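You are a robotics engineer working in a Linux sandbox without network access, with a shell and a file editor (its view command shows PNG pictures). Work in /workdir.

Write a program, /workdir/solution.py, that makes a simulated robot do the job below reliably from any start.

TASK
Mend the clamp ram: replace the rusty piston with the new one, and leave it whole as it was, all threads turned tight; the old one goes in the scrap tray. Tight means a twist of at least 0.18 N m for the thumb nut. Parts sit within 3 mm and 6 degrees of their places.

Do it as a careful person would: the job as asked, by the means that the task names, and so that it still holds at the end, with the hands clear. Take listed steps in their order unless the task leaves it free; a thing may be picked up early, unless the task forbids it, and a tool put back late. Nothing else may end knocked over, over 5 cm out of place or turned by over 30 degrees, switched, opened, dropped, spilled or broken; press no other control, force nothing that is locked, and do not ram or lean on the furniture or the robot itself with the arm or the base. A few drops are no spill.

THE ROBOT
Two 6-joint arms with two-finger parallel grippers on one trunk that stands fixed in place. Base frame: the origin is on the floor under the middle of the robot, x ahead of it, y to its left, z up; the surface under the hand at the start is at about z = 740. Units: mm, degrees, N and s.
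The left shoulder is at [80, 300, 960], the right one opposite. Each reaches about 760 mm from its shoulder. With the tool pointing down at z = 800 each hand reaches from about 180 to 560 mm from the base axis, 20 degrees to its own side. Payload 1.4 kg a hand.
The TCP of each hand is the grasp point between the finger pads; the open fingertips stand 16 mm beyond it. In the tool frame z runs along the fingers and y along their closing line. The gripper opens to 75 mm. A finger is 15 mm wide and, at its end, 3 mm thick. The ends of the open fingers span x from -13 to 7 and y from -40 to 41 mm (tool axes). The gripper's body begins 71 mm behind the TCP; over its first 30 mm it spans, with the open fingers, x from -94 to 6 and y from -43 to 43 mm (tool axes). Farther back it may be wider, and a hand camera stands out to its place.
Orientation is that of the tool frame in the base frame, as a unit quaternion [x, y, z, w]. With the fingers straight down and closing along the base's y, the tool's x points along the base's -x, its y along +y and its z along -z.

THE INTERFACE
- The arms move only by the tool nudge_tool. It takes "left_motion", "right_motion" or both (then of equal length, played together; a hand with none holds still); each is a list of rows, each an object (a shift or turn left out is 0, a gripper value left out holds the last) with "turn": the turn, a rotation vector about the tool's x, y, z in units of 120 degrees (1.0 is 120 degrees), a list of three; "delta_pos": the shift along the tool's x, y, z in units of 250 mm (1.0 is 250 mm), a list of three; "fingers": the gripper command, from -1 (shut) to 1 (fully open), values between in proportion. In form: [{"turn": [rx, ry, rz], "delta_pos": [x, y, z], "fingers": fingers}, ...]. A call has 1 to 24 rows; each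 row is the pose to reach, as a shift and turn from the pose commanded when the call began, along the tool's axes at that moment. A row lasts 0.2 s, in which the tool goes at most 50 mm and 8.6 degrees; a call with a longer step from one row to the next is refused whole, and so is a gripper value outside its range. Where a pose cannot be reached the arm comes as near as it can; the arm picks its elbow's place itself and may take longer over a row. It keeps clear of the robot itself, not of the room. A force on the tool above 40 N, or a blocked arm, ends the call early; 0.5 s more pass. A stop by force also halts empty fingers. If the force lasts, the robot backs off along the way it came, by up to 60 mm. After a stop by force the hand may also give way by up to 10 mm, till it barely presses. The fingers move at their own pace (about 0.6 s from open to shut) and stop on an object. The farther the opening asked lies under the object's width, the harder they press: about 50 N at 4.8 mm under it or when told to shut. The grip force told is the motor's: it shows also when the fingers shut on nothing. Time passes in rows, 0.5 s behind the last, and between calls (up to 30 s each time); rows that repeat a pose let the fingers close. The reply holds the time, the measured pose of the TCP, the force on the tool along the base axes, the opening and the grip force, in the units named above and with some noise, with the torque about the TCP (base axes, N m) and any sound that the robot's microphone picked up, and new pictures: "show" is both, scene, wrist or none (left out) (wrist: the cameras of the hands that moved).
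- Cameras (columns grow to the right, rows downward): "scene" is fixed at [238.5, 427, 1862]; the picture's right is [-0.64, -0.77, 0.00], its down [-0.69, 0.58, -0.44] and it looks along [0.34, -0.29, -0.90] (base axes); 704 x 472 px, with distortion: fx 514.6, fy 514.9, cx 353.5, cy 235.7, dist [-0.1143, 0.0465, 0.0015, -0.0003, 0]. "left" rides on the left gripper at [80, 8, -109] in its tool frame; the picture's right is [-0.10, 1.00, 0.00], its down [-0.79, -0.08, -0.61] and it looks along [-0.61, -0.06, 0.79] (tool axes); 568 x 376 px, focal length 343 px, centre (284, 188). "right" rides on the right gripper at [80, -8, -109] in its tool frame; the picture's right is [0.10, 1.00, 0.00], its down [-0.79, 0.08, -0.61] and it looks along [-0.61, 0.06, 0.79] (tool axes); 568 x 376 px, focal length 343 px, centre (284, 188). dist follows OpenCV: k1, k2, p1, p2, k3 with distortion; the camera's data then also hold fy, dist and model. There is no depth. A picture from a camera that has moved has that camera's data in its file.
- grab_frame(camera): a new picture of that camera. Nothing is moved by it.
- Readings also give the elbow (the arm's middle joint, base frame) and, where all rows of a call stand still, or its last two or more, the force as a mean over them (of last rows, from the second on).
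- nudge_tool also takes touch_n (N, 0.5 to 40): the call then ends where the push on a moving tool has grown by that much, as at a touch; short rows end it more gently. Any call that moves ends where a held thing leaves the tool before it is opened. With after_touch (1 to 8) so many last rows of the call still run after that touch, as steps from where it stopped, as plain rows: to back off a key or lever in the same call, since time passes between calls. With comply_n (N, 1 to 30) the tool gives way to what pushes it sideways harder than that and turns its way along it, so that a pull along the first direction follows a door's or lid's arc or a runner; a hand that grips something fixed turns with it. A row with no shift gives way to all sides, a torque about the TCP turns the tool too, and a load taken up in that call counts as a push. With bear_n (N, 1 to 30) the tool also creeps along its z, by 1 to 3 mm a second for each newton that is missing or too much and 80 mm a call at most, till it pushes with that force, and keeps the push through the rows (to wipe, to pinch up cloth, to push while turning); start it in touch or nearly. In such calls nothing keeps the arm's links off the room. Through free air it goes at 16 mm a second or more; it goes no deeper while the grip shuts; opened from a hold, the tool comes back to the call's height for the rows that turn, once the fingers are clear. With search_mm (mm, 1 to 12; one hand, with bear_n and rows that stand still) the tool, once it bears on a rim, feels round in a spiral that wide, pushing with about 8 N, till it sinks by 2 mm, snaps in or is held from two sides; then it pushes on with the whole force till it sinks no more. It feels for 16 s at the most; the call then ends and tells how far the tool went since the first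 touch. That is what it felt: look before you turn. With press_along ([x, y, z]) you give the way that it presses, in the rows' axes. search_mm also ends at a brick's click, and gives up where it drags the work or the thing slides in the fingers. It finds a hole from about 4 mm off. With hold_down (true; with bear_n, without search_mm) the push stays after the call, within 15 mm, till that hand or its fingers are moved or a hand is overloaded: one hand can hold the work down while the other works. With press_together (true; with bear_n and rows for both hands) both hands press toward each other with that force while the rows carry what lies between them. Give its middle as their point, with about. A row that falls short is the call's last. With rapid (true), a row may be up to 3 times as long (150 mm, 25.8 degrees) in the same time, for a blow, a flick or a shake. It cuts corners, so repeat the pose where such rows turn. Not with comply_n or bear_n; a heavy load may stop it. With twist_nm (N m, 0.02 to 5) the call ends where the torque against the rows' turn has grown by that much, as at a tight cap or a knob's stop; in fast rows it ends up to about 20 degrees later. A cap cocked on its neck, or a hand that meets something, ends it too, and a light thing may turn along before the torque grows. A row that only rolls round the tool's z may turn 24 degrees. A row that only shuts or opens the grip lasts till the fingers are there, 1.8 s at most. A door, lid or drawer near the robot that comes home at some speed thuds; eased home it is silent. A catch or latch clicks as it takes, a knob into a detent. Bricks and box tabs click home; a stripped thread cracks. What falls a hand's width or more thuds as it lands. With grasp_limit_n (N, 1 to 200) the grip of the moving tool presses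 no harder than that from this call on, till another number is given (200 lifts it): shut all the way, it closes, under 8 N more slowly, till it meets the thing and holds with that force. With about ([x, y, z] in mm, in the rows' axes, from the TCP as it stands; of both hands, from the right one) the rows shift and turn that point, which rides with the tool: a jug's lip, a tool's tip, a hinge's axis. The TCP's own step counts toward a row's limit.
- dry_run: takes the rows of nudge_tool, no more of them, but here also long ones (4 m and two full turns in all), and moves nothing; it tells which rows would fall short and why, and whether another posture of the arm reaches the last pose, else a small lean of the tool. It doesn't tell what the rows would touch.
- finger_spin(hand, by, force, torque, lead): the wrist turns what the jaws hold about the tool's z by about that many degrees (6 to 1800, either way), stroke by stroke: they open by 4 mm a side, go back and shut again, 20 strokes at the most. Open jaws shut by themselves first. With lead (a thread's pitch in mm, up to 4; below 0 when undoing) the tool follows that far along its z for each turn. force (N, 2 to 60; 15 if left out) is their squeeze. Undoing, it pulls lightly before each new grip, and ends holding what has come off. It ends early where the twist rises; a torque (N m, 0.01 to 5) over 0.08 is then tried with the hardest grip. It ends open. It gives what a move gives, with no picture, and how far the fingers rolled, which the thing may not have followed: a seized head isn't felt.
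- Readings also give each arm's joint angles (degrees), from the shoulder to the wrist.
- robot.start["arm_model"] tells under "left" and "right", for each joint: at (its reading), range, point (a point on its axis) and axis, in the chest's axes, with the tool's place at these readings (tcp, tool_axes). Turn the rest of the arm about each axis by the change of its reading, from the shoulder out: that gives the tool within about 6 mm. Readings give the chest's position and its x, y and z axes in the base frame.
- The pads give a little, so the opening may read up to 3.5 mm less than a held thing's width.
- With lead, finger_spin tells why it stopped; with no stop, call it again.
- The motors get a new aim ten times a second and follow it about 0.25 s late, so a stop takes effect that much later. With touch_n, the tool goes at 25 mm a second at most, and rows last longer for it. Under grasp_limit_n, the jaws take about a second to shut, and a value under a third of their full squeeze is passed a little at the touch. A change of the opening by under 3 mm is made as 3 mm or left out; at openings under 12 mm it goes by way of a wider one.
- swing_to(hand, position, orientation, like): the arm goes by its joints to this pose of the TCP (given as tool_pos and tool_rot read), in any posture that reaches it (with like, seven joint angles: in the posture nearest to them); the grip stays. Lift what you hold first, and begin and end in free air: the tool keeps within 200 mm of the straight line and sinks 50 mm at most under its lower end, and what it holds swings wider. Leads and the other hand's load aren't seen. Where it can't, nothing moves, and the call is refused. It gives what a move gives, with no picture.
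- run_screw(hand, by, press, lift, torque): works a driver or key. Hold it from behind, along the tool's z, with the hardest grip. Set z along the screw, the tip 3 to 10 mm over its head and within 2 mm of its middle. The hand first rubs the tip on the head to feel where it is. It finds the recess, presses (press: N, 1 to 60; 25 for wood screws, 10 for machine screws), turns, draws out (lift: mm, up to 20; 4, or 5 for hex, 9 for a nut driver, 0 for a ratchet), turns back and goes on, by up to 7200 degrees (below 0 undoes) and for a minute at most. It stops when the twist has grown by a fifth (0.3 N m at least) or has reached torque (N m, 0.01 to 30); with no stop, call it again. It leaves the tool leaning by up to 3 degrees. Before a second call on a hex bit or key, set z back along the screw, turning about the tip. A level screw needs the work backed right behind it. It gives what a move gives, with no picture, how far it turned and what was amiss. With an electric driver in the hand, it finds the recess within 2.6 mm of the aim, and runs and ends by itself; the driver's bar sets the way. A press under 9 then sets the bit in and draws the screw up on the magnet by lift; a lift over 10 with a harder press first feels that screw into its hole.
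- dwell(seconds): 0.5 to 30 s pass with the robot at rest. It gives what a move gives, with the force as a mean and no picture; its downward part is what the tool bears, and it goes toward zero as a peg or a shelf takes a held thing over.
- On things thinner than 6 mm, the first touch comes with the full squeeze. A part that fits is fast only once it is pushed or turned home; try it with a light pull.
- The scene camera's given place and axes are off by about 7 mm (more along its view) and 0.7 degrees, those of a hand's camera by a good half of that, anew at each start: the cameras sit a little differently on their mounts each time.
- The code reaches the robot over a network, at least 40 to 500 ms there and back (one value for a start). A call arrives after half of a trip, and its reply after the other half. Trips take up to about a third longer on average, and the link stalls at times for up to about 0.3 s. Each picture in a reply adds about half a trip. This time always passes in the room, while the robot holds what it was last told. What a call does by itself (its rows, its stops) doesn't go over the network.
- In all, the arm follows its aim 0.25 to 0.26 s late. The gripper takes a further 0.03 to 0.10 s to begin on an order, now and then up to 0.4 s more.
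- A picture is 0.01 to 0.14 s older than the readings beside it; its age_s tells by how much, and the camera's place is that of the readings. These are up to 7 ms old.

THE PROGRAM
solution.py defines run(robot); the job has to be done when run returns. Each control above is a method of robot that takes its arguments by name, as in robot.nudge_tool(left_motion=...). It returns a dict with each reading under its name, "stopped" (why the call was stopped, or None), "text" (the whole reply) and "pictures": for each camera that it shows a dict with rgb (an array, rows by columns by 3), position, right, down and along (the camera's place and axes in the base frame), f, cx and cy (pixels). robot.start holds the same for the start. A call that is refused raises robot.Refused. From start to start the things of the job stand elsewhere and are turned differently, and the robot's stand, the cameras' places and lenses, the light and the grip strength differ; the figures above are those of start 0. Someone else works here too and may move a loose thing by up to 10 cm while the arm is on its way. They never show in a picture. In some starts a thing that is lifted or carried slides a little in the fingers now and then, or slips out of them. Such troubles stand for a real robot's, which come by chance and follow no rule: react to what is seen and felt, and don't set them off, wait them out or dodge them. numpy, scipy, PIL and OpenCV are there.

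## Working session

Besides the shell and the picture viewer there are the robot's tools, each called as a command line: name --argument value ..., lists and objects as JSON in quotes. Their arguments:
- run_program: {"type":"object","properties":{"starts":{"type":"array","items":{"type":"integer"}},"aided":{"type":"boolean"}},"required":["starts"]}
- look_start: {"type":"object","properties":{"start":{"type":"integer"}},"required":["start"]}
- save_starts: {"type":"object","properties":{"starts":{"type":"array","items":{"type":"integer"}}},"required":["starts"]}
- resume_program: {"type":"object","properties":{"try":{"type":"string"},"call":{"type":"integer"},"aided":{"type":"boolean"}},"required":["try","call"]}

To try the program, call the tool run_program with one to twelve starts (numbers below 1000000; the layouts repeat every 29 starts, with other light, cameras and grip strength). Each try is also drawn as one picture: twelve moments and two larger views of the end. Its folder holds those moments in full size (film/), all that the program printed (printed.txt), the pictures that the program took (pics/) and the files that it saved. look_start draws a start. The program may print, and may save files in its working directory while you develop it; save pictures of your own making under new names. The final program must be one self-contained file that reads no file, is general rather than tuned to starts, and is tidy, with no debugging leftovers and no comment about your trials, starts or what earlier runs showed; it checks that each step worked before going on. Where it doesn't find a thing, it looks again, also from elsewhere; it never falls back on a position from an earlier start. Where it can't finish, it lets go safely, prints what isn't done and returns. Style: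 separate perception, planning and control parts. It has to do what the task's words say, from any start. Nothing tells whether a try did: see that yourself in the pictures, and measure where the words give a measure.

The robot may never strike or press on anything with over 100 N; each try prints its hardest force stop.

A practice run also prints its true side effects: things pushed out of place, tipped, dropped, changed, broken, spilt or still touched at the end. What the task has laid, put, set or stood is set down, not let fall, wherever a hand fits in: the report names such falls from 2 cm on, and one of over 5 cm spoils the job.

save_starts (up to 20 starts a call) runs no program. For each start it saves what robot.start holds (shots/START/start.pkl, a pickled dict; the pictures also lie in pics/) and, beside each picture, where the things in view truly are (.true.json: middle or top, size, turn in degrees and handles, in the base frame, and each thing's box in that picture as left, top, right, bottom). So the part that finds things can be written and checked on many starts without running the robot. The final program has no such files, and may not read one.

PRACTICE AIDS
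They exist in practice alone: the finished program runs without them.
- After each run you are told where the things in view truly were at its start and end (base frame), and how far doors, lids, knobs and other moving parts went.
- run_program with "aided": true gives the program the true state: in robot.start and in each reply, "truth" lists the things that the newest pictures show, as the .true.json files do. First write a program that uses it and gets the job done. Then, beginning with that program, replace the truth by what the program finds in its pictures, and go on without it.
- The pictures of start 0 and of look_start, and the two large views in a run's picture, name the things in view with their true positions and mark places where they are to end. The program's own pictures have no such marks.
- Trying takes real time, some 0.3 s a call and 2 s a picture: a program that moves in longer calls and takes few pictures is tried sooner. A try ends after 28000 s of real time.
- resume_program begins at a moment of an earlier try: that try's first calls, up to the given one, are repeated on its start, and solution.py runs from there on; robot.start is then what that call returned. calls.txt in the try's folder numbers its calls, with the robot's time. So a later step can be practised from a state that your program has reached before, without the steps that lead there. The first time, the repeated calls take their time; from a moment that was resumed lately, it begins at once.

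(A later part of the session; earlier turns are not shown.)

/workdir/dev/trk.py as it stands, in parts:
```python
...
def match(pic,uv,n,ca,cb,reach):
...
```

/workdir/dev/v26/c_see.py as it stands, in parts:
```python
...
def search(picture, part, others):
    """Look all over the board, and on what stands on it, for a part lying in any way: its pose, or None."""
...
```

```bash
cd /workdir; for s in 87 63 67 71; do echo == $s; grep -a "Setback\|MISFIT\|INSERTED\|twists\|^PICK" runs/026_start$s/printed.txt | uniq -c | cut -c4-200 | head -40; done; grep -av "sag\|settle" runs/026_start71/printed.txt | grep -a -B28 -m1 "no room" | cut -c1-180
```

```text
== 87
   1 PICK rubber pad left -30.0 16.0 tilt 0.0
   1 PICK left thumb nut left 90.0 0.0 tilt 0.0
   1 PICK right thumb nut left -75.0 16.0 tilt 0.0
   1 PICK ram head left -90.0 32.0 tilt 0.0
   1 Setback: the ram head slipped out of the fingers
   1 PICK rusty piston right 45.0 50.0 tilt 0.0
   1 PICK new piston left -45.01 32.0 tilt 0.0
   1    INSERTED [ 1.3  -1.1   2.28  0.57 -0.54]
   1 PICK ram head left -14.26 24.0 tilt 0.0
   1    INSERTED [ 0.82 -1.05 -0.8  -0.12 -0.75]
   1 PICK left thumb nut left 0.15 0.0 tilt 0.0
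   1 Setback: the left thumb nut is not where it was
   1 PICK left thumb nut left 75.0 0.0 tilt 0.0
   1    INSERTED [ 0.19  1.02 -0.83 -0.24 -0.06]
   1 PICK right thumb nut left 15.25 16.0 tilt 0.0
   2 MISFIT right thumb nut 16.2
   1    INSERTED [-0.67 -2.7  -2.08  0.13 -0.57]
   1    twists 114 [0.11 0.07 0.06 0.1  0.13 0.09 0.24 0.31 0.42 0.39 0.44 0.6 ]
   1    twists 210 [0.13 0.1  0.11 0.2  0.19 0.25 0.19 0.28 0.21 0.21 0.28 0.22 0.24 0.23 0.22 0.26 0.27 0.26 0.31 0.36 0.32 0.3  0.35 0.34 0.39 0.38 0.36 0.41 0.42 0.44 0.46]
   1    twists 24 [0.26 0.36 0.62]
   1 PICK rubber pad left 0.35 16.0 tilt 0.0
   1    INSERTED [ 2.92 -1.59 -2.7   0.68 -0.88]
== 63
   1 PICK rubber pad left -30.0 0.0 tilt 0.0
   1 PICK left thumb nut left -90.0 0.0 tilt 0.0
   1 PICK right thumb nut left -45.0 0.0 tilt 0.0
   1 PICK ram head left -90.0 0.0 tilt 0.0
   1 PICK rusty piston right 60.0 24.0 tilt 0.0
   1 PICK new piston left -0.06 0.0 tilt 0.0
   1    INSERTED [ 0.38 -0.35  1.18  0.46 -0.01]
   1 PICK ram head left 30.26 0.0 tilt 0.0
   1    INSERTED [ 0.39  0.28 -0.16  0.04 -0.32]
   1 PICK left thumb nut left -14.96 0.0 tilt 0.0
   1    INSERTED [-0.29  0.53 -1.26 -0.17  0.04]
   1 PICK right thumb nut left 15.43 0.0 tilt 0.0
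   1    INSERTED [-0.4  -0.38 -0.08  0.33 -0.3 ]
   1    twists 216 [0.09 0.09 0.13 0.07 0.09 0.06 0.07 0.08 0.04 0.08 0.14 0.12 0.06 0.08 0.15 0.09 0.15 0.14]
   1    twists 294 [0.09 0.09 0.13 0.07 0.09 0.06 0.07 0.08 0.04 0.08 0.14 0.12 0.06 0.08 0.15 0.09 0.15 0.14 0.09 0.09 0.09 0.14 0.28 0.36 0.49 0.58]
   1    twists 198 [0.1  0.08 0.07 0.05 0.17 0.13 0.11 0.1  0.21 0.16 0.25 0.14 0.12 0.17 0.16 0.25 0.34 0.29 0.42 0.34 0.42 0.44]
   1    twists 228 [0.1  0.08 0.07 0.05 0.17 0.13 0.11 0.1  0.21 0.16 0.25 0.14 0.12 0.17 0.16 0.25 0.34 0.29 0.42 0.34 0.42 0.44 0.24 0.25 0.35 0.34 0.45]
   1    twists 18 [0.41 0.58]
   1 PICK rubber pad left -0.16 0.0 tilt 0.0
   1    INSERTED [-0.43  0.03 -0.4   0.47 -0.41]
   1 Setback: the rubber pad is not seen in its place
== 67
   1 PICK rubber pad left -15.0 16.0 tilt 0.0
   1 PICK left thumb nut left 90.0 0.0 tilt 0.0
   1 PICK right thumb nut left -75.0 16.0 tilt 0.0
   1 PICK ram head left -90.0 32.0 tilt 0.0
   1 PICK rusty piston right 45.0 50.0 tilt 0.0
   1 PICK new piston left 0.02 32.0 tilt 0.0
   1    INSERTED [ 0.43 -0.64  1.48  0.54 -0.31]
   1 PICK ram head left 29.95 24.0 tilt 0.0
   1 Setback: the ram head slipped out of the fingers
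   1 PICK ram head left 29.74 24.0 tilt 0.0
   1    INSERTED [ 0.55  0.12 -0.11  0.39 -0.88]
   1 PICK left thumb nut left 14.98 0.0 tilt 0.0
   1    INSERTED [ 0.1   0.28 -0.73  0.19 -0.72]
   1 PICK right thumb nut left -0.23 8.0 tilt 0.0
   2 MISFIT right thumb nut 16.2
   1    INSERTED [-0.7  -0.63 -1.51  0.75 -0.73]
   1    twists 18 [0.47 0.48]
   1    twists 108 [0.15 0.17 0.18 0.29 0.28 0.25 0.26 0.35 0.38 0.42 0.28 0.3  0.5  0.46]
   1    twists 12 [0.6]
   1 PICK rubber pad left 0.15 16.0 tilt 0.0
   1    INSERTED [ 2.54 -1.23 -1.78  0.78 -0.91]
== 71
   1 PICK rubber pad left -30.0 16.0 tilt 0.0
   1 PICK left thumb nut left -60.0 16.0 tilt 0.0
   1 Setback: the left thumb nut slipped out of the fingers
   1 PICK right thumb nut right 60.0 16.0 tilt 0.0
   1 PICK ram head right 90.0 24.0 tilt 0.0
  14 Setback: there is no room for the ram head
DONE take off the right thumb nut 242.7 357.2
CHECKPOINT 11 call 147
PICK ram head right 90.0 24.0 tilt 0.0
[148] 361.8 r nudge 17  71.8 p [  2.5  -5.2 147.3] F [1.3 0.3 2.6] Tz -0.1 w 71.6 0.0  
[149]   fit ram 0.86 190 [0.08 0.17 0.18 0.11 0.11 0.08]
   sight right [ 1.21 -0.85 -1.17 -0.17  0.14  0.1 ]
[150] 363.2 r nudge 1   p [ -1.1  -7.2 143.1] F [-4.  -3.4 -0.5] Tz 0.07 w 71.6 0.0  
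[151] 365.0 r nudge 6   p [  2.3  -3.4 116.1] F [-0.4 -1.1  1.1] Tz 0.02 w 71.6 0.1  
[152]   fit ram 0.78 207 [0.04 0.16 0.12 0.11 0.09 0.07]
   sight right [-0.08 -0.49  0.32 -0.37 -0.03  0.09]
[153] 366.4 r nudge 1   p [ -0.7  -5.8 111.3] F [2.7 0.5 2.3] Tz -0.01 w 71.6 0.0  
[154] 367.8 r nudge 2  0 p [ -1.   -5.7 110.3] F [-0.6 -0.2  1. ] Tz 0.0 w 49.7 58.4  
[155] 369.8 r nudge 7   p [ -0.9  -6.5 128.2] F [-1.8 -1.6 -4.7] Tz 0.05 w 49.7 58.5  
   lift lag [ -0.1   -0.8  -10.11  -0.62   0.42  -0.04] drift [-0.31 -0.24 17.1  -0.48  0.5   0.03]
[156] 371.6 r nudge 6   p [ -1.   -6.7 145.5] F [ 3.4  2.7 -4.7] Tz 0.04 w 49.7 58.2  
   lift lag [ -0.01  -1.8  -14.12  -1.15   0.9   -0.08] drift [-0.71 -0.61 35.08 -0.64  0.57  0.04]
[157] 373.5 r nudge 6   p [ -2.7  -7.3 166.6] F [ 2.3  1.4 -3.1] Tz 0.01 w 49.7 58.0  
   lift lag [ -1.64  -3.39 -14.27  -1.55   1.24  -0.11] drift [-2.11 -1.62 56.22 -0.55  0.44  0.01]
[158] 375.3 r nudge 6   p [ -1.1  -6.5 191.8] F [-6.3 -3.1 -4.5] Tz -0.0 w 49.7 58.3  
   lift lag [ -1.32  -3.88 -10.38  -1.71   1.21  -0.21] drift [-0.04 -0.84 82.38 -0.2  -0.04 -0.1 ]
[159]   fit ram 0.49 48 [0.67 0.78 1.12 0.39 0.4  0.57]
[159]   fit ram head 0.2 32 [0.45 0.17 0.47 0.68 0.52 0.39]
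[159]   fit ram head 0.9 155 [0.11 0.06 0.19 0.27 0.1  0.12]
[159]   fit ram head 0.91 156 [0.11 0.06 0.19 0.27 0.1  0.12]
[159]   fit ram head 0.34 57 [0.3  0.09 0.46 0.41 0.19 0.23]
[159]   fit ram head 0.91 156 [0.11 0.06 0.19 0.27 0.1  0.12]
   hold change True [ 0.09  0.25 -5.68  0.57  0.22  0.16]
      true ram head [ -1.  -1. 176.] -90.0 0 mine [ -1.   -0.1 176.3] 0.1 0.4
Setback: there is no room for the ram head
```

View /workdir/runs/026_start87/film.png

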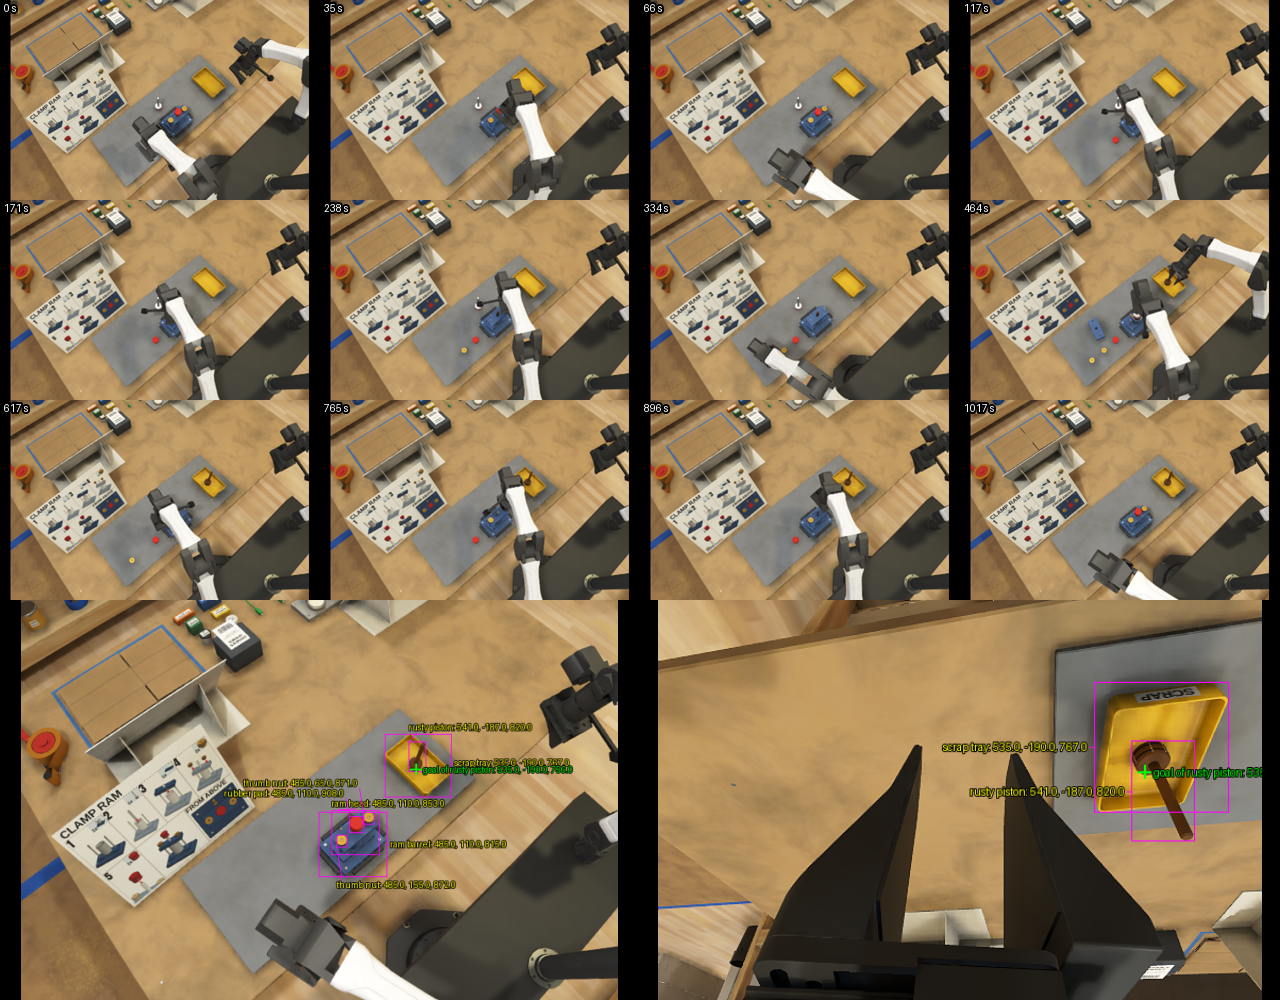

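```bash
cd /workdir; for s in 87 63 67; do echo == $s; awk '/DONE fit the left thumb/{f=1} /DONE run down the right/{f=0} f' runs/026_start$s/printed.txt | grep -a "rapid': True} 0 " | sed 's/.*Tz \([^ ]*\).*/\1/' | tr '\n' ' '; echo; awk '/DONE take off the rubber/{f=1} /DONE take off the right/{f=0} f' runs/026_start$s/printed.txt | grep -a "rapid': True} 0 " | sed 's/.*Tz \([^ ]*\).*/\1/' | tr '\n' ' '; echo; done; for s in 87 67; do echo == $s; awk '/DONE run down the left thumb/{f=1} /DONE fit the right/{f=0} f' runs/026_start$s/printed.txt | grep -a "true right\|lower\|wiggle\|MISFIT\|fit ram\|sight" | tail -42| cut -c1-130; done
```

```text
== 87
0.06 0.05 0.1 0.06 0.12 0.07 0.03 0.03 0.07 0.01 0.04 0.03 0.03 0.05 0.08 0.07 0.05 0.02 0.04 0.07 0.03 
-0.06 -0.04 -0.04 -0.02 -0.06 -0.03 -0.09 -0.08 -0.03 -0.03 -0.08 -0.08 -0.09 -0.01 -0.06 -0.0 -0.08 0.01 -0.0 -0.06 -0.05 -0.1 -0.03 -0.02 
== 63
0.03 0.05 -0.07 0.07 0.06 0.07 0.03 0.06 -0.0 0.02 0.04 0.02 0.04 0.04 0.03 0.03 0.03 0.01 
-0.01 -0.07 -0.07 -0.07 -0.04 -0.06 -0.04 -0.05 -0.1 -0.02 -0.02 -0.06 -0.04 -0.03 -0.06 -0.05 -0.02 -0.04 -0.08 -0.03 -0.01 -0.05 
== 67
0.03 0.03 0.05 0.02 0.07 0.09 0.12 0.07 0.06 0.07 0.01 0.07 0.03 0.05 0.02 0.0 0.04 0.04 0.03 0.03 0.05 0.24 
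-0.01 -0.05 -0.05 -0.02 -0.05 -0.04 -0.05 -0.05 -0.06 -0.03 -0.05 -0.02 -0.05 -0.04 -0.03 -0.02 -0.04 -0.03 -0.01 -0.04 -0.04 -0.02 0.02 -0.08 
== 87
      true right thumb nut [  0. -45. 156.] 71.0 0 mine [ -0.8 -45.9 155.4] -179.78 7.44
[355]   fit ram 0.69 273 [0.17 0.3  0.27 0.08 0.08 0.13]
   sight left [-0.12 -0.35 -0.73 -0.08 -0.07 -0.16]
      true right thumb nut [  1.  66. 171.] 71.0 1 mine [  0.8  64.  169.4] 179.59 5.88
[357]   fit ram 0.72 132 [0.14 0.29 0.33 0.09 0.11 0.16]
   sight left [ 0.05  0.49 -0.45 -0.02 -0.12 -0.01]
      true right thumb nut [  2. -43. 156.] 71.0 0 mine [  0.6 -44.4 154.5] 179.58 6.36
[360]   fit ram 0.74 122 [0.12 0.24 0.32 0.1  0.11 0.15]
   sight left [-0.12 -0.23  0.05 -0.08 -0.02  0.01]
      true right thumb nut [  1. -43. 144.] 71.0 6 mine [ -0.6 -44.4 142.5] 179.6 0.29
   lower [ 2.05 -1.07 -2.37 -0.34 -0.72] lag [ 1.93 -1.    9.01]
   wiggle 1.2 [ 1.54 -2.28 -2.09 -0.3  -0.66]
   wiggle 2.2 [ 1.66 -0.92 -2.49 -0.25 -0.21]
   wiggle 3.2 [ 1.55 -0.37 -2.33 -0.25 -0.43]
MISFIT right thumb nut 16.2
[369]   fit ram 0.75 118 [0.11 0.23 0.3  0.1  0.1  0.15]
   sight left [-0.24 -0.29  0.05 -0.17 -0.01 -0.1 ]
      true right thumb nut [  3. -43. 136.] 71.0 6 mine [  1.9 -45.  133.7] 179.65 0.61
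[371]   fit ram 0.78 131 [0.12 0.24 0.3  0.09 0.11 0.14]
   sight left [ 0.05  0.19 -0.14  0.08 -0.04  0.02]
      true right thumb nut [  1. -43. 144.] 71.0 6 mine [ -0.  -44.5 142.2] 179.71 0.42
   lower [ 3.11  0.41 -2.68 -0.27 -0.78] lag [ 2.02 -0.99  8.26]
   wiggle 1.2 [ 1.46 -1.17 -2.57 -0.29 -0.6 ]
   wiggle 2.2 [ 0.88  0.04 -2.6  -0.25  0.04]
   wiggle 3.2 [ 1.21  0.6  -2.4   0.16 -0.22]
MISFIT right thumb nut 16.2
[380]   fit ram 0.76 118 [0.12 0.24 0.31 0.11 0.1  0.16]
   sight left [ 0.14  0.17 -0.03  0.04  0.07  0.05]
      true right thumb nut [  2. -42. 136.] 71.0 7 mine [  1.2 -44.5 133.4] 179.73 0.89
[383]   fit ram 0.76 135 [0.13 0.25 0.33 0.09 0.1  0.15]
   sight left [-0.3  -0.04  0.15 -0.04 -0.11  0.07]
      true right thumb nut [  1. -43. 148.] 71.0 6 mine [  0.3 -45.1 145. ] 179.9 0.23
   lower [ 2.15 -0.88 -2.52 -0.23 -0.51] lag [ 2.04 -0.86  9.  ]
   wiggle 1.2 [ 1.42 -1.5  -2.51 -0.24 -0.71]
   wiggle 2.2 [-1.25 -2.54 -5.87 -0.28  0.12]
   lower [-0.9  -2.4  -2.12 -0.53 -0.07] lag [-0.91 -2.15  7.82]
[397]   fit ram 0.85 128 [0.1  0.22 0.24 0.11 0.09 0.14]
   sight left [ 0.1   0.03 -0.13  0.   -0.01 -0.11]
      true right thumb nut [  0. -45. 126.] 71.0 5 mine [ -0.7 -47.6 123.6] -179.94 0.38
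[401]   fit ram 0.66 144 [0.14 0.29 0.4  0.1  0.1  0.16]
   sight left [ 0.76  0.87  1.56 -0.14  0.27  1.11]
      true right thumb nut [  0. -45. 125.] 72.0 0 mine [  0.  -45.  125.7] 0.0 0.0
== 67
[377]   fit ram 0.75 127 [0.19 0.23 0.41 0.11 0.12 0.2 ]
   sight left [ 0.19  0.37 -0.93 -0.04 -0.31  0.11]
      true right thumb nut [  3. -44. 157.] -150.0 3 mine [  2.6 -44.8 156.1] -164.31 2.8
[379]   fit ram 0.69 264 [0.23 0.32 0.34 0.09 0.1  0.11]
   sight left [ 0.15 -0.1   0.45 -0.11 -0.37 -0.13]
      true right thumb nut [ -1.  64. 160.] -151.0 2 mine [ -1.5  63.  160. ] -165.32 1.69
[381]   fit ram 0.65 111 [0.17 0.25 0.44 0.12 0.12 0.2 ]
   sight left [-0.47  0.33 -0.81  0.01 -0.08  0.11]
      true right thumb nut [  2. -43. 150.] -151.0 3 mine [  0.8 -43.6 149.5] -165.24 2.31
[383]   fit ram 0.69 107 [0.17 0.23 0.44 0.12 0.12 0.2 ]
   sight left [ 0.1  -0.1   0.34 -0.16 -0.06  0.08]
      true right thumb nut [  0. -44. 147.] -151.0 1 mine [ -0.7 -44.4 146.1] -165.36 0.57
   lower [ 2.2  -1.19 -1.92 -0.35 -1.  ] lag [ 1.67 -1.    9.45]
   wiggle 1.2 [ 1.49 -2.67 -2.03  0.03 -0.37]
   wiggle 2.2 [ 1.96 -1.02 -1.99 -0.09 -0.37]
   wiggle 3.2 [ 1.56 -1.17 -1.6  -0.41 -0.52]
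MISFIT right thumb nut 16.2
[393]   fit ram 0.68 99 [0.17 0.22 0.36 0.14 0.13 0.22]
   sight left [-0.02  0.2  -0.44 -0.12 -0.08 -0.19]
      true right thumb nut [  2. -45. 136.] -151.0 1 mine [  1.5 -45.3 134.4] -165.41 0.61
[395]   fit ram 0.68 104 [0.17 0.21 0.39 0.12 0.12 0.19]
   sight left [-0.41 -0.17 -0.63 -0.14 -0.07 -0.19]
      true right thumb nut [  1. -44. 144.] -151.0 0 mine [  0.3 -44.7 142.9] -165.43 0.6
   lower [ 2.21  0.28 -2.2  -0.51 -0.78] lag [ 1.13 -1.27  9.05]
   wiggle 1.2 [ 1.8  -0.62 -1.99  0.16 -0.77]
   wiggle 2.2 [ 1.88 -0.13 -2.18 -0.17 -0.58]
   wiggle 3.2 [ 0.83 -0.3  -2.21 -0.14  0.01]
MISFIT right thumb nut 16.2
[404]   fit ram 0.7 101 [0.15 0.22 0.38 0.13 0.12 0.21]
   sight left [ 0.26  0.12  0.41  0.11 -0.11  0.09]
      true right thumb nut [  3. -44. 135.] -150.0 0 mine [  1.7 -45.2 133.9] -165.11 0.02
[407]   fit ram 0.69 105 [0.17 0.21 0.39 0.13 0.11 0.2 ]
   sight left [-0.49 -0.23 -1.34 -0.02  0.25 -0.  ]
      true right thumb nut [  1. -45. 145.] -150.0 0 mine [ -0.5 -45.2 142.9] -165.14 0.32
   lower [-0.49 -0.19 -8.35  0.03  0.02] lag [-0.48 -0.08  2.46]
   lower [-1.19 -0.12 -2.27 -0.12 -0.3 ] lag [-1.34 -0.06  7.72]
[411]   fit ram 0.72 90 [0.16 0.22 0.39 0.13 0.15 0.23]
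   sight left [ 0.29 -0.68  0.47 -0.14 -0.22 -0.14]
      true right thumb nut [  0. -45. 125.] -150.0 0 mine [ -0.8 -45.6 124.1] -165.19 0.72
[415]   fit ram 0.64 131 [0.19 0.23 0.44 0.11 0.12 0.21]
   sight left [ 0.26  0.15 -0.51 -0.04  0.26  0.38]
      true right thumb nut [  0. -45. 125.] -150.0 0 mine [  0.  -45.  125.7] 0.0 0.0
```

```bash
cd /workdir/dev; python3 ov.py 026_start63 1.2 2 - 505 505r 508 510r
```

```text
(no output)
```

View /tmp/a.png

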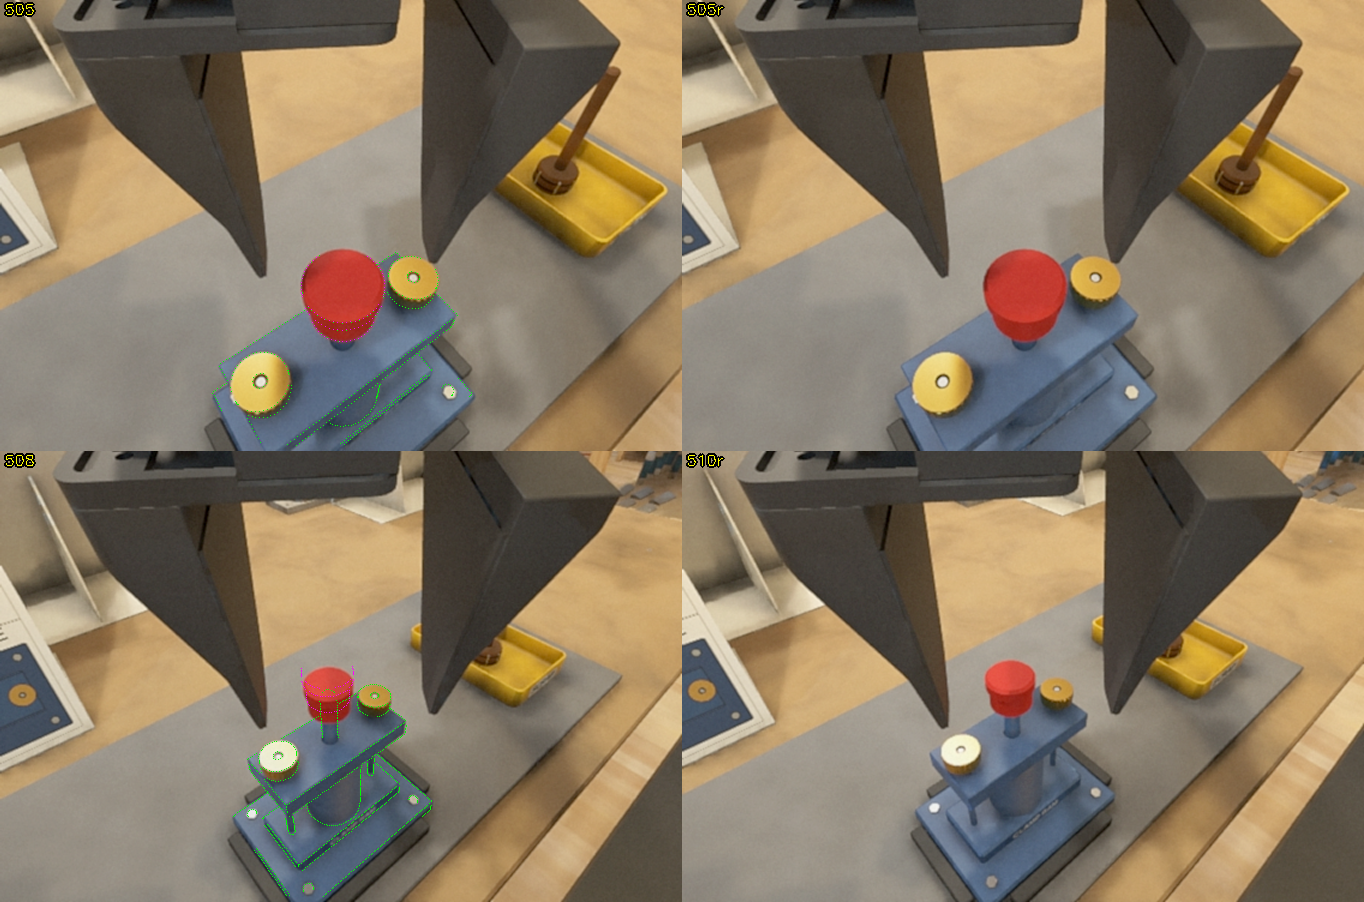

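```bash
cd /workdir; awk '/DONE run down the left thumb/{f=1} /DONE fit the right/{f=0} f' runs/026_start87/printed.txt | grep -a "true right\|fit right\|hold ch" | head -32| cut -c1-130; grep -a CHECKPOINT runs/026_start67/printed.txt | tr '\n' ';'; cat > dev/t13.py <<'E'
# errors of held-part estimates against truth
import sys,re,glob,numpy as np,collections
np.set_printoptions(precision=1,suppress=True,linewidth=200)
for f in sorted(glob.glob(f'/workdir/runs/{sys.argv[1]}_*/printed.txt')):
    D=collections.defaultdict(list);L=open(f).read().split('\n')
    for a,l in zip(L,L[1:]):
        m=re.match(r'\s+true (.*) \[(.*)\] (\S+) (\S+) mine \[(.*)\] (\S+) (\S+)',l)
        if m and 'hold change' in a:
            t,e=np.array(m[2].split(),float),np.array(m[5].split(),float)
            if np.hypot(*t[:2])<60: D[m[1][-8:]].append(np.r_[e-t,float(m[7])-float(m[4])])
    print(f.split('/')[-2])
    for k,v in D.items(): v=np.array(v);print('  ',k,len(v),'mean',v.mean(0),'max',np.abs(v).max(0))
E
python3 dev/t13.py 026
```

```text
[343]   fit right thumb nut 0.99 95 [ 0.89  0.24  1.46  0.66  0.64 10.  ]
      true right thumb nut [ -8. 307.   8.] 176.0 0 mine [ -6.2 307.6   9.2] -74.75 0.0
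[345]   fit right thumb nut 0.97 99 [ 0.56  0.13  0.59  0.58  0.57 10.  ]
      true right thumb nut [ -8. 307.   8.] 176.0 0 mine [ -5.7 307.9   9.7] -74.76 0.0
[347]   fit right thumb nut 0.93 100 [ 0.61  0.16  0.46  0.5   0.44 10.  ]
      true right thumb nut [ -8. 307.   8.] 176.0 0 mine [ -5.6 308.    9.5] -74.76 0.0
[350]   fit right thumb nut 0.91 58 [0.62 0.13 0.83 0.62 0.68 1.  ]
   hold change True [ 0.62  0.18  1.03  0.08 -0.13 -0.01]
      true right thumb nut [-10. 306.  16.] 176.0 1 mine [ -7.7 306.9  17.5] -74.91 0.76
[353]   fit right thumb nut 0.54 34 [0.53 0.14 0.74 0.63 0.68 1.01]
[353]   fit right thumb nut 0.63 34 [0.89 0.16 1.27 0.93 1.13 0.99]
[353]   fit right thumb nut 0.63 34 [0.9  0.16 1.3  0.93 1.12 0.99]
[353]   fit right thumb nut 0.62 35 [0.85 0.16 1.23 0.93 1.04 0.99]
[353]   fit right thumb nut 0.66 39 [0.88 0.16 1.27 0.92 1.13 1.  ]
   hold change True [-0.   -1.58  0.4  -7.39  0.   -0.01]
      true right thumb nut [  0. -45. 156.] 71.0 0 mine [ -0.8 -45.9 155.4] -179.78 7.44
[355]   fit right thumb nut 0.79 45 [0.68 0.16 0.92 0.83 0.82 1.01]
   hold change True [-0.04 -0.46 -1.1   1.31  0.03  0.  ]
      true right thumb nut [  1.  66. 171.] 71.0 1 mine [  0.8  64.  169.4] 179.59 5.88
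[357]   fit right thumb nut 0.67 37 [0.59 0.15 0.85 0.82 0.72 1.03]
   hold change True [ 0.03 -0.15  0.18 -0.26 -0.02  0.01]
      true right thumb nut [  2. -43. 156.] 71.0 0 mine [  0.6 -44.4 154.5] 179.58 6.36
[360]   fit right thumb nut 0.76 37 [0.56 0.15 0.79 0.8  0.68 1.05]
   hold change True [-0.03 -0.14 -0.13 -0.07 -0.   -0.  ]
      true right thumb nut [  1. -43. 144.] 71.0 6 mine [ -0.6 -44.4 142.5] 179.6 0.29
[369]   fit right thumb nut 0.82 47 [0.51 0.15 0.71 0.74 0.61 1.07]
   hold change True [ 0.03 -0.22 -0.55  0.4  -0.07  0.  ]
      true right thumb nut [  3. -43. 136.] 71.0 6 mine [  1.9 -45.  133.7] 179.65 0.61
[371]   fit right thumb nut 0.8 35 [0.5  0.15 0.7  0.72 0.61 1.08]
   hold change True [-0.02 -0.16  0.03 -0.11 -0.03 -0.  ]
      true right thumb nut [  1. -43. 144.] 71.0 6 mine [ -0.  -44.5 142.2] 179.71 0.42
[380]   fit right thumb nut 0.86 49 [0.48 0.15 0.66 0.69 0.58 1.1 ]
CHECKPOINT 16 call 23;CHECKPOINT 15 call 29;CHECKPOINT 14 call 34;CHECKPOINT 13 call 52;CHECKPOINT 12 call 99;CHECKPOINT 11 call 148;CHECKPOINT 10 call 169;CHECKPOINT 9 call 200;CHECKPOINT 8 call 236;CHECKPOINT 7 call 298;CHECKPOINT 6 call 333;CHECKPOINT 5 call 364;CHECKPOINT 4 call 415;CHECKPOINT 3 call 455;CHECKPOINT 2 call 501;CHECKPOINT 1 call 525;CHECKPOINT 0 call 527;026_start63
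   bber pad 5 mean [-0.2 -0.1 -0.2  0.2] max [0.5 0.5 0.7 0.7]
   humb nut 11 mean [-0.2 -0.1 -0.2  0.1] max [0.9 1.  1.5 0.8]
   ram head 12 mean [ 0.  -0.4  0.6 -0.1] max [0.7 1.1 1.6 0.8]
   y piston 1 mean [ 0.   0.   1.3 -0.1] max [0.  0.  1.3 0.1]
   w piston 7 mean [ 0.2 -0.3  0.4 -0.7] max [0.9 1.5 1.5 0.8]
026_start67
   bber pad 5 mean [ 1.6 -0.2 -1.2 -0.3] max [2.3 0.3 2.  0.8]
   humb nut 15 mean [-0.6 -0.2 -0.8 -0.1] max [1.5 1.2 2.1 0.9]
   ram head 12 mean [-0.1 -0.7  0.4  0.2] max [1.1 2.2 1.1 1. ]
   y piston 1 mean [ 2.4  1.1  1.5 -0.8] max [2.4 1.1 1.5 0.8]
   w piston 7 mean [-0.2  0.1  0.9 -0.7] max [1.2 1.2 2.  1.7]
026_start71
   bber pad 1 mean [-1.   1.   1.7  0.6] max [1.  1.  1.7 0.6]
   humb nut 2 mean [-0.4  0.2  0.3  0.3] max [0.4 0.2 0.4 0.4]
   ram head 1 mean [0.  0.9 0.3 0.4] max [0.  0.9 0.3 0.4]
026_start87
   bber pad 5 mean [ 2.1 -1.  -2.  -0.9] max [3.  1.9 3.4 1.1]
   humb nut 15 mean [-0.4 -0.8 -1.2 -1.2] max [1.6 2.6 3.  7.4]
   ram head 12 mean [ 0.1 -0.5  0.2  0.1] max [0.7 1.1 1.4 0.6]
   y piston 1 mean [0.3 0.4 1.9 0.1] max [0.3 0.4 1.9 0.1]
   w piston 7 mean [-0.2 -0.1  2.2  0.3] max [0.8 0.6 2.4 0.8]
```

```bash
cd /workdir; for f in runs/022_*/printed.txt runs/02[46]_*/printed.txt; do python3 - $f <<'E'
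import sys,re
L=[l for l in open(sys.argv[1]).read().split('\n') if re.match(r'\[\d+\] \S+ . nudge',l) or 'slipped' in l or 'hold change' in l or 'PICK' in l]
for i,l in enumerate(L):
    if l.startswith('PICK'): j=i
    m=re.search(r'hold change \w* ?\[(.*)\]',l)
    if m:
        v=[abs(float(x)) for x in m[1].split()]
        if max(v[:3])>3.5 or max(v[3:])>4: print('   slide',sys.argv[1][5:16],L[j][:22],l[14:],L[i-1][:62])
    if 'slipped' in l:
        print('==',sys.argv[1][5:16],l)
        k=max(k for k in range(j,i) if re.search(r' 0 p \[',L[k]))
        for x in L[k:i]:
            if 'nudge' in x: print('     ',re.sub(r' F \[.*?\] Tz \S+','',x)[:115])
E
done
```

```text
   slide 022_start0/ PICK ram head left -90  [-0.14  0.14 -5.26  0.42 -0.37 -0.12] [143] 323.2 l nudge 6   p [-53.6 341.3  47.1] F [-0.5  0.6 -0.
   slide 022_start1/ PICK ram head left -90  [-0.12 -0.09 -5.68  0.04 -0.19  0.2 ] [134] 344.6 l nudge 3   p [  9.6 268.   57.6] F [ 0.  -0.5 -1.
   slide 022_start1/ PICK new piston left -  [-0.85 -0.34  3.61 -0.83 -0.23 -0.01]    hold change [ 0.9  -0.24  0.44 -0.04 -0.15 -0.02]
   slide 022_start1/ PICK rubber pad left -  [ 4.91 -0.58 -8.22  0.84  0.99  0.  ] [474] 1055.4 l nudge 1   p [ 29.9 150.5  45.9] F [-0.1  0.5 -2
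   slide 022_start1/ PICK rubber pad left -  [-4.23  4.16  8.05  0.03  0.22  0.  ]    hold change [ 0.08 -0.31 -0.56  0.14  0.13 -0.08]
   slide 022_start1/ PICK rubber pad left -  [ 5.2  -0.61 -6.46  0.2  -1.46  0.01] [521] 1159.0 l nudge 14   p [ 27.6 150.1  56.5] F [-0.6  0.2  
   slide 022_start1/ PICK rubber pad left -  [ 3.42 -0.08 -6.83  0.94  0.9  -0.  ] [539] 1188.0 l nudge 1   p [ 30.  148.3  43.2] F [ 0.4  1.  -1
   slide 022_start1/ PICK rubber pad left -  [ 3.45 -0.04 -7.53  0.75  0.95 -0.04] [599] 1313.4 l nudge 1   p [ 29.2 151.   45.3] F [ 1.  -0.7 -3
   slide 022_start17 PICK ram head left 30.  [0.9  3.3  2.93 4.49 0.43 0.96]    hold change [-0.36 -0.37  0.23 -0.15  0.03 -0.14]
   slide 022_start17 PICK rubber pad left 0  [ 0.59  4.06 -6.37  0.52 -0.19  0.01] [565] 1136.9 r nudge 20   p [   1.5 -209.6  243.1] F [-7.1 -2.
   slide 022_start17 PICK rubber pad left 0  [ 0.29  2.68 -6.45 -1.01 -0.05  0.  ] [586] 1179.2 r nudge 20   p [  -0.5 -208.5  246. ] F [-9.1 -4.
   slide 022_start17 PICK rubber pad left -  [-0.77  0.45 -7.59 -3.16  0.6   0.01] [639] 1268.4 l nudge 1   p [ -0.2  -3.7 190.2] F [ 0.5 -0.3 -0
   slide 022_start17 PICK rubber pad left -  [-0.9  -3.37  8.25  1.54  0.4   0.05]    hold change [-0.77  0.45 -7.59 -3.16  0.6   0.01]
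== 022_start24 Setback: the ram head slipped out of the fingers
      [145] 328.4 l nudge 2  0 p [  0.2   3.1 111.9] w 49.9 52.9  
      [146] 330.2 l nudge 6   p [ -0.6   3.7 120.4] w 49.9 52.6  
      [147] 332.5 l nudge 8   p [ -1.4   4.4 152.6] w 49.9 52.4  
      [148] 334.8 l nudge 8   p [ -2.9   4.2 189.4] w 49.9 52.6  
      [150] 342.6 l nudge 24   p [-48.4 247.1  64.3] w 0.0 28.2 stopped in row 24 (left hand): the held thing left the to
   slide 022_start24 PICK rusty piston righ  [ 0.6  -0.06 -5.36 -0.06  0.25  0.  ] [168] 373.9 r nudge 20   p [  39.4 -297.3  171.1] F [-0.3 -1.1
   slide 022_start24 PICK new piston left -  [ 10.22 -10.35  -0.09  -5.08  -5.11  -0.05] [191] 416.4 r nudge 20   p [  -4.9 -185.7  274.7] F [-5.7 -1. 
   slide 022_start7/ PICK new piston left -  [-4.39  2.89  5.58  1.16  1.64  0.02]    hold change [ 0.13 -0.25 -0.33  0.02 -0.04 -0.09]
== 022_start7/ Setback: the ram head slipped out of the fingers
      [216] 433.4 l nudge 2  0 p [-52.2 328.5  20. ] w 49.9 49.6  
      [217] 435.0 l nudge 5   p [-60.2 327.8  30.5] w 49.9 49.7  
      [218] 435.8 l nudge 1   p [-60.2 328.3  34.5] w 49.9 50.3  
      [220] 437.8 l nudge 23   p [-55.6 328.9 126.2] w 0.0 38.7 stopped in row 5 (left hand): the held thing left the too
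   slide 024_start34 PICK rusty piston righ  [-17.74  -7.96   4.01  -3.05   6.98  -0.05] [173] 391.3 r nudge 12   p [  60.9 -262.2  156.2] F [-0.6  0.1
   slide 024_start38 PICK ram head left -90  [ 0.97 -0.18 -5.1  -1.3   1.72 -0.68] [156] 377.2 l nudge 6   p [-34.2 339.6  45.1] F [-0.2  1.6 -0.
   slide 024_start38 PICK new piston left 1  [-0.24 -0.06  5.44  0.11  0.69  0.02]    hold change [-0.32 -0.2  -0.51 -0.07 -0.   -0.05]
   slide 024_start38 PICK new piston left 1  [-3.51  1.42 -1.67  0.68  1.28  0.1 ] [225] 498.2 l nudge 2   p [ -4.8   2.4 205.2] F [ 5.4 -2.  -0.
   slide 024_start38 PICK new piston left 1  [-3.71  0.27 -0.83  0.19  1.42  0.05] [228] 500.3 l nudge 1   p [ -7.7   3.7 211.5] F [ 3.9 -1.   0.
   slide 024_start38 PICK new piston left 1  [ 4.31 -0.35  1.   -0.15 -1.44  0.04]    hold change [-3.71  0.27 -0.83  0.19  1.42  0.05]
   slide 024_start38 PICK new piston left 1  [-6.73  1.06 -0.29  0.25  1.84 -0.01] [243] 521.6 l nudge 2   p [ -5.9   2.5 205.4] F [ 6.2 -1.6 -0.
   slide 024_start38 PICK new piston left 1  [ 4.37 -0.53  0.28 -0.02 -0.87 -0.17]    hold change [-6.73  1.06 -0.29  0.25  1.84 -0.01]
   slide 024_start38 PICK new piston left 1  [ 3.99 -0.29  0.9  -0.16 -1.51  0.06]    hold change [-3.33  0.24 -1.1   0.17  1.24 -0.07]
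   slide 024_start38 PICK new piston left -  [-0.87 -3.57 -0.6  -0.79  0.98  0.27] [282] 583.7 l nudge 7   p [ -12.1 -144.2  129.8] F [-11.9   6.
   slide 024_start38 PICK new piston left -  [11.01 -3.3   1.03 -1.65 -5.91 -0.14] [285] 596.1 r nudge 21   p [  16.3 -222.1  205.2] F [-5.5 -1.3
   slide 024_start38 PICK ram head left 30.  [-1.1  -5.05  0.09 -0.11  0.6  -0.91]    hold change [-0.1   0.26  0.21 -0.1   0.21 -0.02]
   slide 024_start38 PICK ram head left 30.  [ 0.92  5.2  -0.1   0.    0.04  0.97] [337] 677.1 l nudge 7   p [  2.9   9.2 153.3] F [ 0.6 -0.3 -1.
   slide 024_start38 PICK ram head left 30.  [-1.23 -6.08 -0.98  0.22  0.02 -0.87]    hold change [ 0.92  5.2  -0.1   0.    0.04  0.97]
   slide 024_start38 PICK ram head left 30.  [ 1.22  6.01  0.95 -0.23  0.    0.87]    hold change [-1.23 -6.08 -0.98  0.22  0.02 -0.87]
   slide 024_start38 PICK ram head left 30.  [-1.19 -6.44 -0.14  0.19  0.03 -1.08]    hold change [ 1.22  6.01  0.95 -0.23  0.    0.87]
   slide 024_start38 PICK left thumb nut le  [ 0.16 -0.84 -4.63  0.42  0.06  0.  ]    hold change [ 0.01  0.03  0.    0.08 -0.02  0.  ]
   slide 024_start38 PICK left thumb nut le  [-0.12  0.79  4.59 -0.35 -0.02  0.  ]    hold change [-0.03 -0.05  0.11  0.05  0.02 -0.  ]
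   slide 024_start38 PICK left thumb nut le  [ 0.16 -0.36 -8.5  -0.26  0.01 -0.  ]    hold change [-0.   -0.08  0.09 -0.02  0.02 -0.  ]
   slide 024_start38 PICK left thumb nut le  [-0.04 -1.3  -5.15 -1.75  0.03  0.01]    hold change [-0.01 -0.02  0.08 -0.02  0.01 -0.  ]
   slide 024_start38 PICK left thumb nut le  [-0.1  -1.67 -4.03 -2.56  0.07 -0.01]    hold change [-0.02 -0.07  0.11 -0.06  0.03 -0.  ]
   slide 024_start38 PICK left thumb nut le  [ -0.06  -0.68 -10.52   0.82   0.04  -0.  ]    hold change [-0.01 -0.07  0.07 -0.08 -0.01  0.  ]
   slide 024_start38 PICK left thumb nut le  [-0.15 -0.42 -9.99  1.8   0.07 -0.01]    hold change [ 0.03 -0.11 -0.01  0.01 -0.05 -0.  ]
   slide 024_start38 PICK left thumb nut le  [ -0.01  -1.37 -11.42   0.09   0.02  -0.  ]    hold change [-0.01 -0.05  0.06 -0.03  0.02 -0.  ]
   slide 024_start38 PICK left thumb nut le  [ -0.1   -1.75 -11.57  -0.18   0.01   0.  ]    hold change [-0.01 -0.03  0.06  0.04  0.02 -0.  ]
   slide 024_start38 PICK left thumb nut le  [ 0.18 -0.08 -9.4   1.35 -0.03 -0.  ]    hold change [-0.01 -0.08  0.09 -0.03  0.03 -0.  ]
   slide 024_start38 PICK left thumb nut le  [ 0.07  0.24 -6.13  0.28 -0.02 -0.  ]    hold change [-0.01 -0.01  0.01 -0.01  0.01 -0.  ]
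   slide 024_start38 PICK left thumb nut le  [ 0.17 -0.42 -9.99  0.48 -0.02 -0.01]    hold change [ 0.01 -0.01  0.02 -0.01  0.02  0.  ]
   slide 024_start38 PICK left thumb nut le  [ 0.08 -0.73 -9.36 -0.29  0.01 -0.  ]    hold change [ 0.01  0.    0.   -0.02  0.    0.  ]
== 024_start42 Setback: the right thumb nut slipped out of the fingers
      [125] 307.7 r nudge 2  0 p [ -3.  -48.9 137.9] w 23.8 57.8  
      [126] 309.4 r nudge 5   p [ -3.4 -50.3 149.8] w 23.8 57.5  
      [127] 310.4 r nudge 2   p [ -2.7 -50.3 155.1] w 23.8 58.0  
      [129] 313.7 r nudge 15   p [ 33.1 -96.9 175.3] w 0.0 44.7 stopped in row 6 (right hand): the held thing left the to
   slide 024_start42 PICK ram head right 90  [-2.25 -0.65 -3.51 -0.56  2.42 -0.3 ] [154] 364.7 r nudge 3   p [ 150.8 -123.9   55.1] F [8.4 3.  4.
   slide 024_start42 PICK ram head right 90  [ 2.52  0.68 -9.22 -0.19  2.02  0.66] [159] 377.5 r nudge 22   p [ 148.2 -107.6   53.2] F [5.1 2.9 8
   slide 024_start42 PICK ram head right 90  [ 1.8   0.24 -8.92 -0.44  2.66  0.4 ] [165] 391.1 r nudge 23   p [ 148.8 -111.3   51. ] F [ 1.4  0.5
   slide 024_start42 PICK new piston left -  [ 9.66 -6.33  0.82 -2.87 -4.68 -0.07] [278] 607.1 r nudge 18   p [ -53.1 -201.1  243. ] F [-4.8 -0.1
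   slide 024_start42 PICK new piston left -  [-6.29  3.86  3.74  0.49  0.32  0.01]    hold change [ 9.66 -6.33  0.82 -2.87 -4.68 -0.07]
   slide 024_start42 PICK new piston left -  [ 5.97 -3.66 -4.19 -0.41 -0.48  0.  ] [282] 611.1 l nudge 1   p [ -2.3   1.4 212.1] F [-8.8  8.1 -6.
   slide 024_start42 PICK new piston left -  [-5.01  3.03  3.89  0.23  0.09 -0.01]    hold change [ 5.97 -3.66 -4.19 -0.41 -0.48  0.  ]
== 026_start67 Setback: the ram head slipped out of the fingers
      [246] 504.8 l nudge 2  0 p [-31.7 349.6  20.8] w 49.7 54.9  
      [247] 507.4 l nudge 7   p [-32.  349.7  46.7] w 0.0 42.2 stopped in row 7 (left hand): the held thing left the tool
   slide 026_start67 PICK ram head left 29.  True [ 0.02 -0.33 -4.41 -0.67 -0.07  0.16] [265] 534.7 l nudge 4   p [  1.2   3.7 202.5] F [ 3.   0.3 -1.
   slide 026_start67 PICK right thumb nut l  True [ 0.28 -0.84 -7.27 -1.79 -0.45 -0.03] [376] 732.8 l nudge 24   p [  0.6 -43.  174.9] F [ 1.9 -0.7 -0
== 026_start71 Setback: the left thumb nut slipped out of the fingers
      [87] 205.2 l nudge 2  0 p [ -3.4  50.  138.1] w 23.8 58.5  
      [88] 206.8 l nudge 5   p [ -4.   50.2 147.1] w 23.8 57.9  
      [89] 207.8 l nudge 2   p [ -3.8  50.4 154.2] w 23.8 58.2  
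      [91] 215.1 l nudge 24   p [-10.5 224.2 129.7] w 0.0 39.3 stopped in row 24 (left hand): the held thing left the too
   slide 026_start71 PICK ram head right 90  True [ 0.09  0.25 -5.68  0.57  0.22  0.16] [158] 375.3 r nudge 6   p [ -1.1  -6.5 191.8] F [-6.3 -3.1 -4.
== 026_start87 Setback: the ram head slipped out of the fingers
      [156] 349.6 l nudge 2  0 p [ -0.    5.3 112.2] w 50.0 50.2  
      [157] 351.7 l nudge 7   p [  0.4   6.3 126.7] w 50.0 50.1  
      [158] 353.6 l nudge 6   p [ -3.5   7.1 147.4] w 50.0 49.6  
      [159] 355.4 l nudge 6   p [ -1.    5.9 167.5] w 50.0 50.0  
      [160] 357.3 l nudge 6   p [ -0.5   6.  189.1] w 50.0 49.9  
      [162] 363.0 l nudge 22   p [110.7 191.3 110.4] w 0.0 38.9 stopped in row 20 (left hand): the held thing left the to
   slide 026_start87 PICK right thumb nut l  True [-0.   -1.58  0.4  -7.39  0.   -0.01] [352] 718.4 l nudge 5   p [ -0.3 -40.3 168.1] F [ 2.4 -1.4  0.
```

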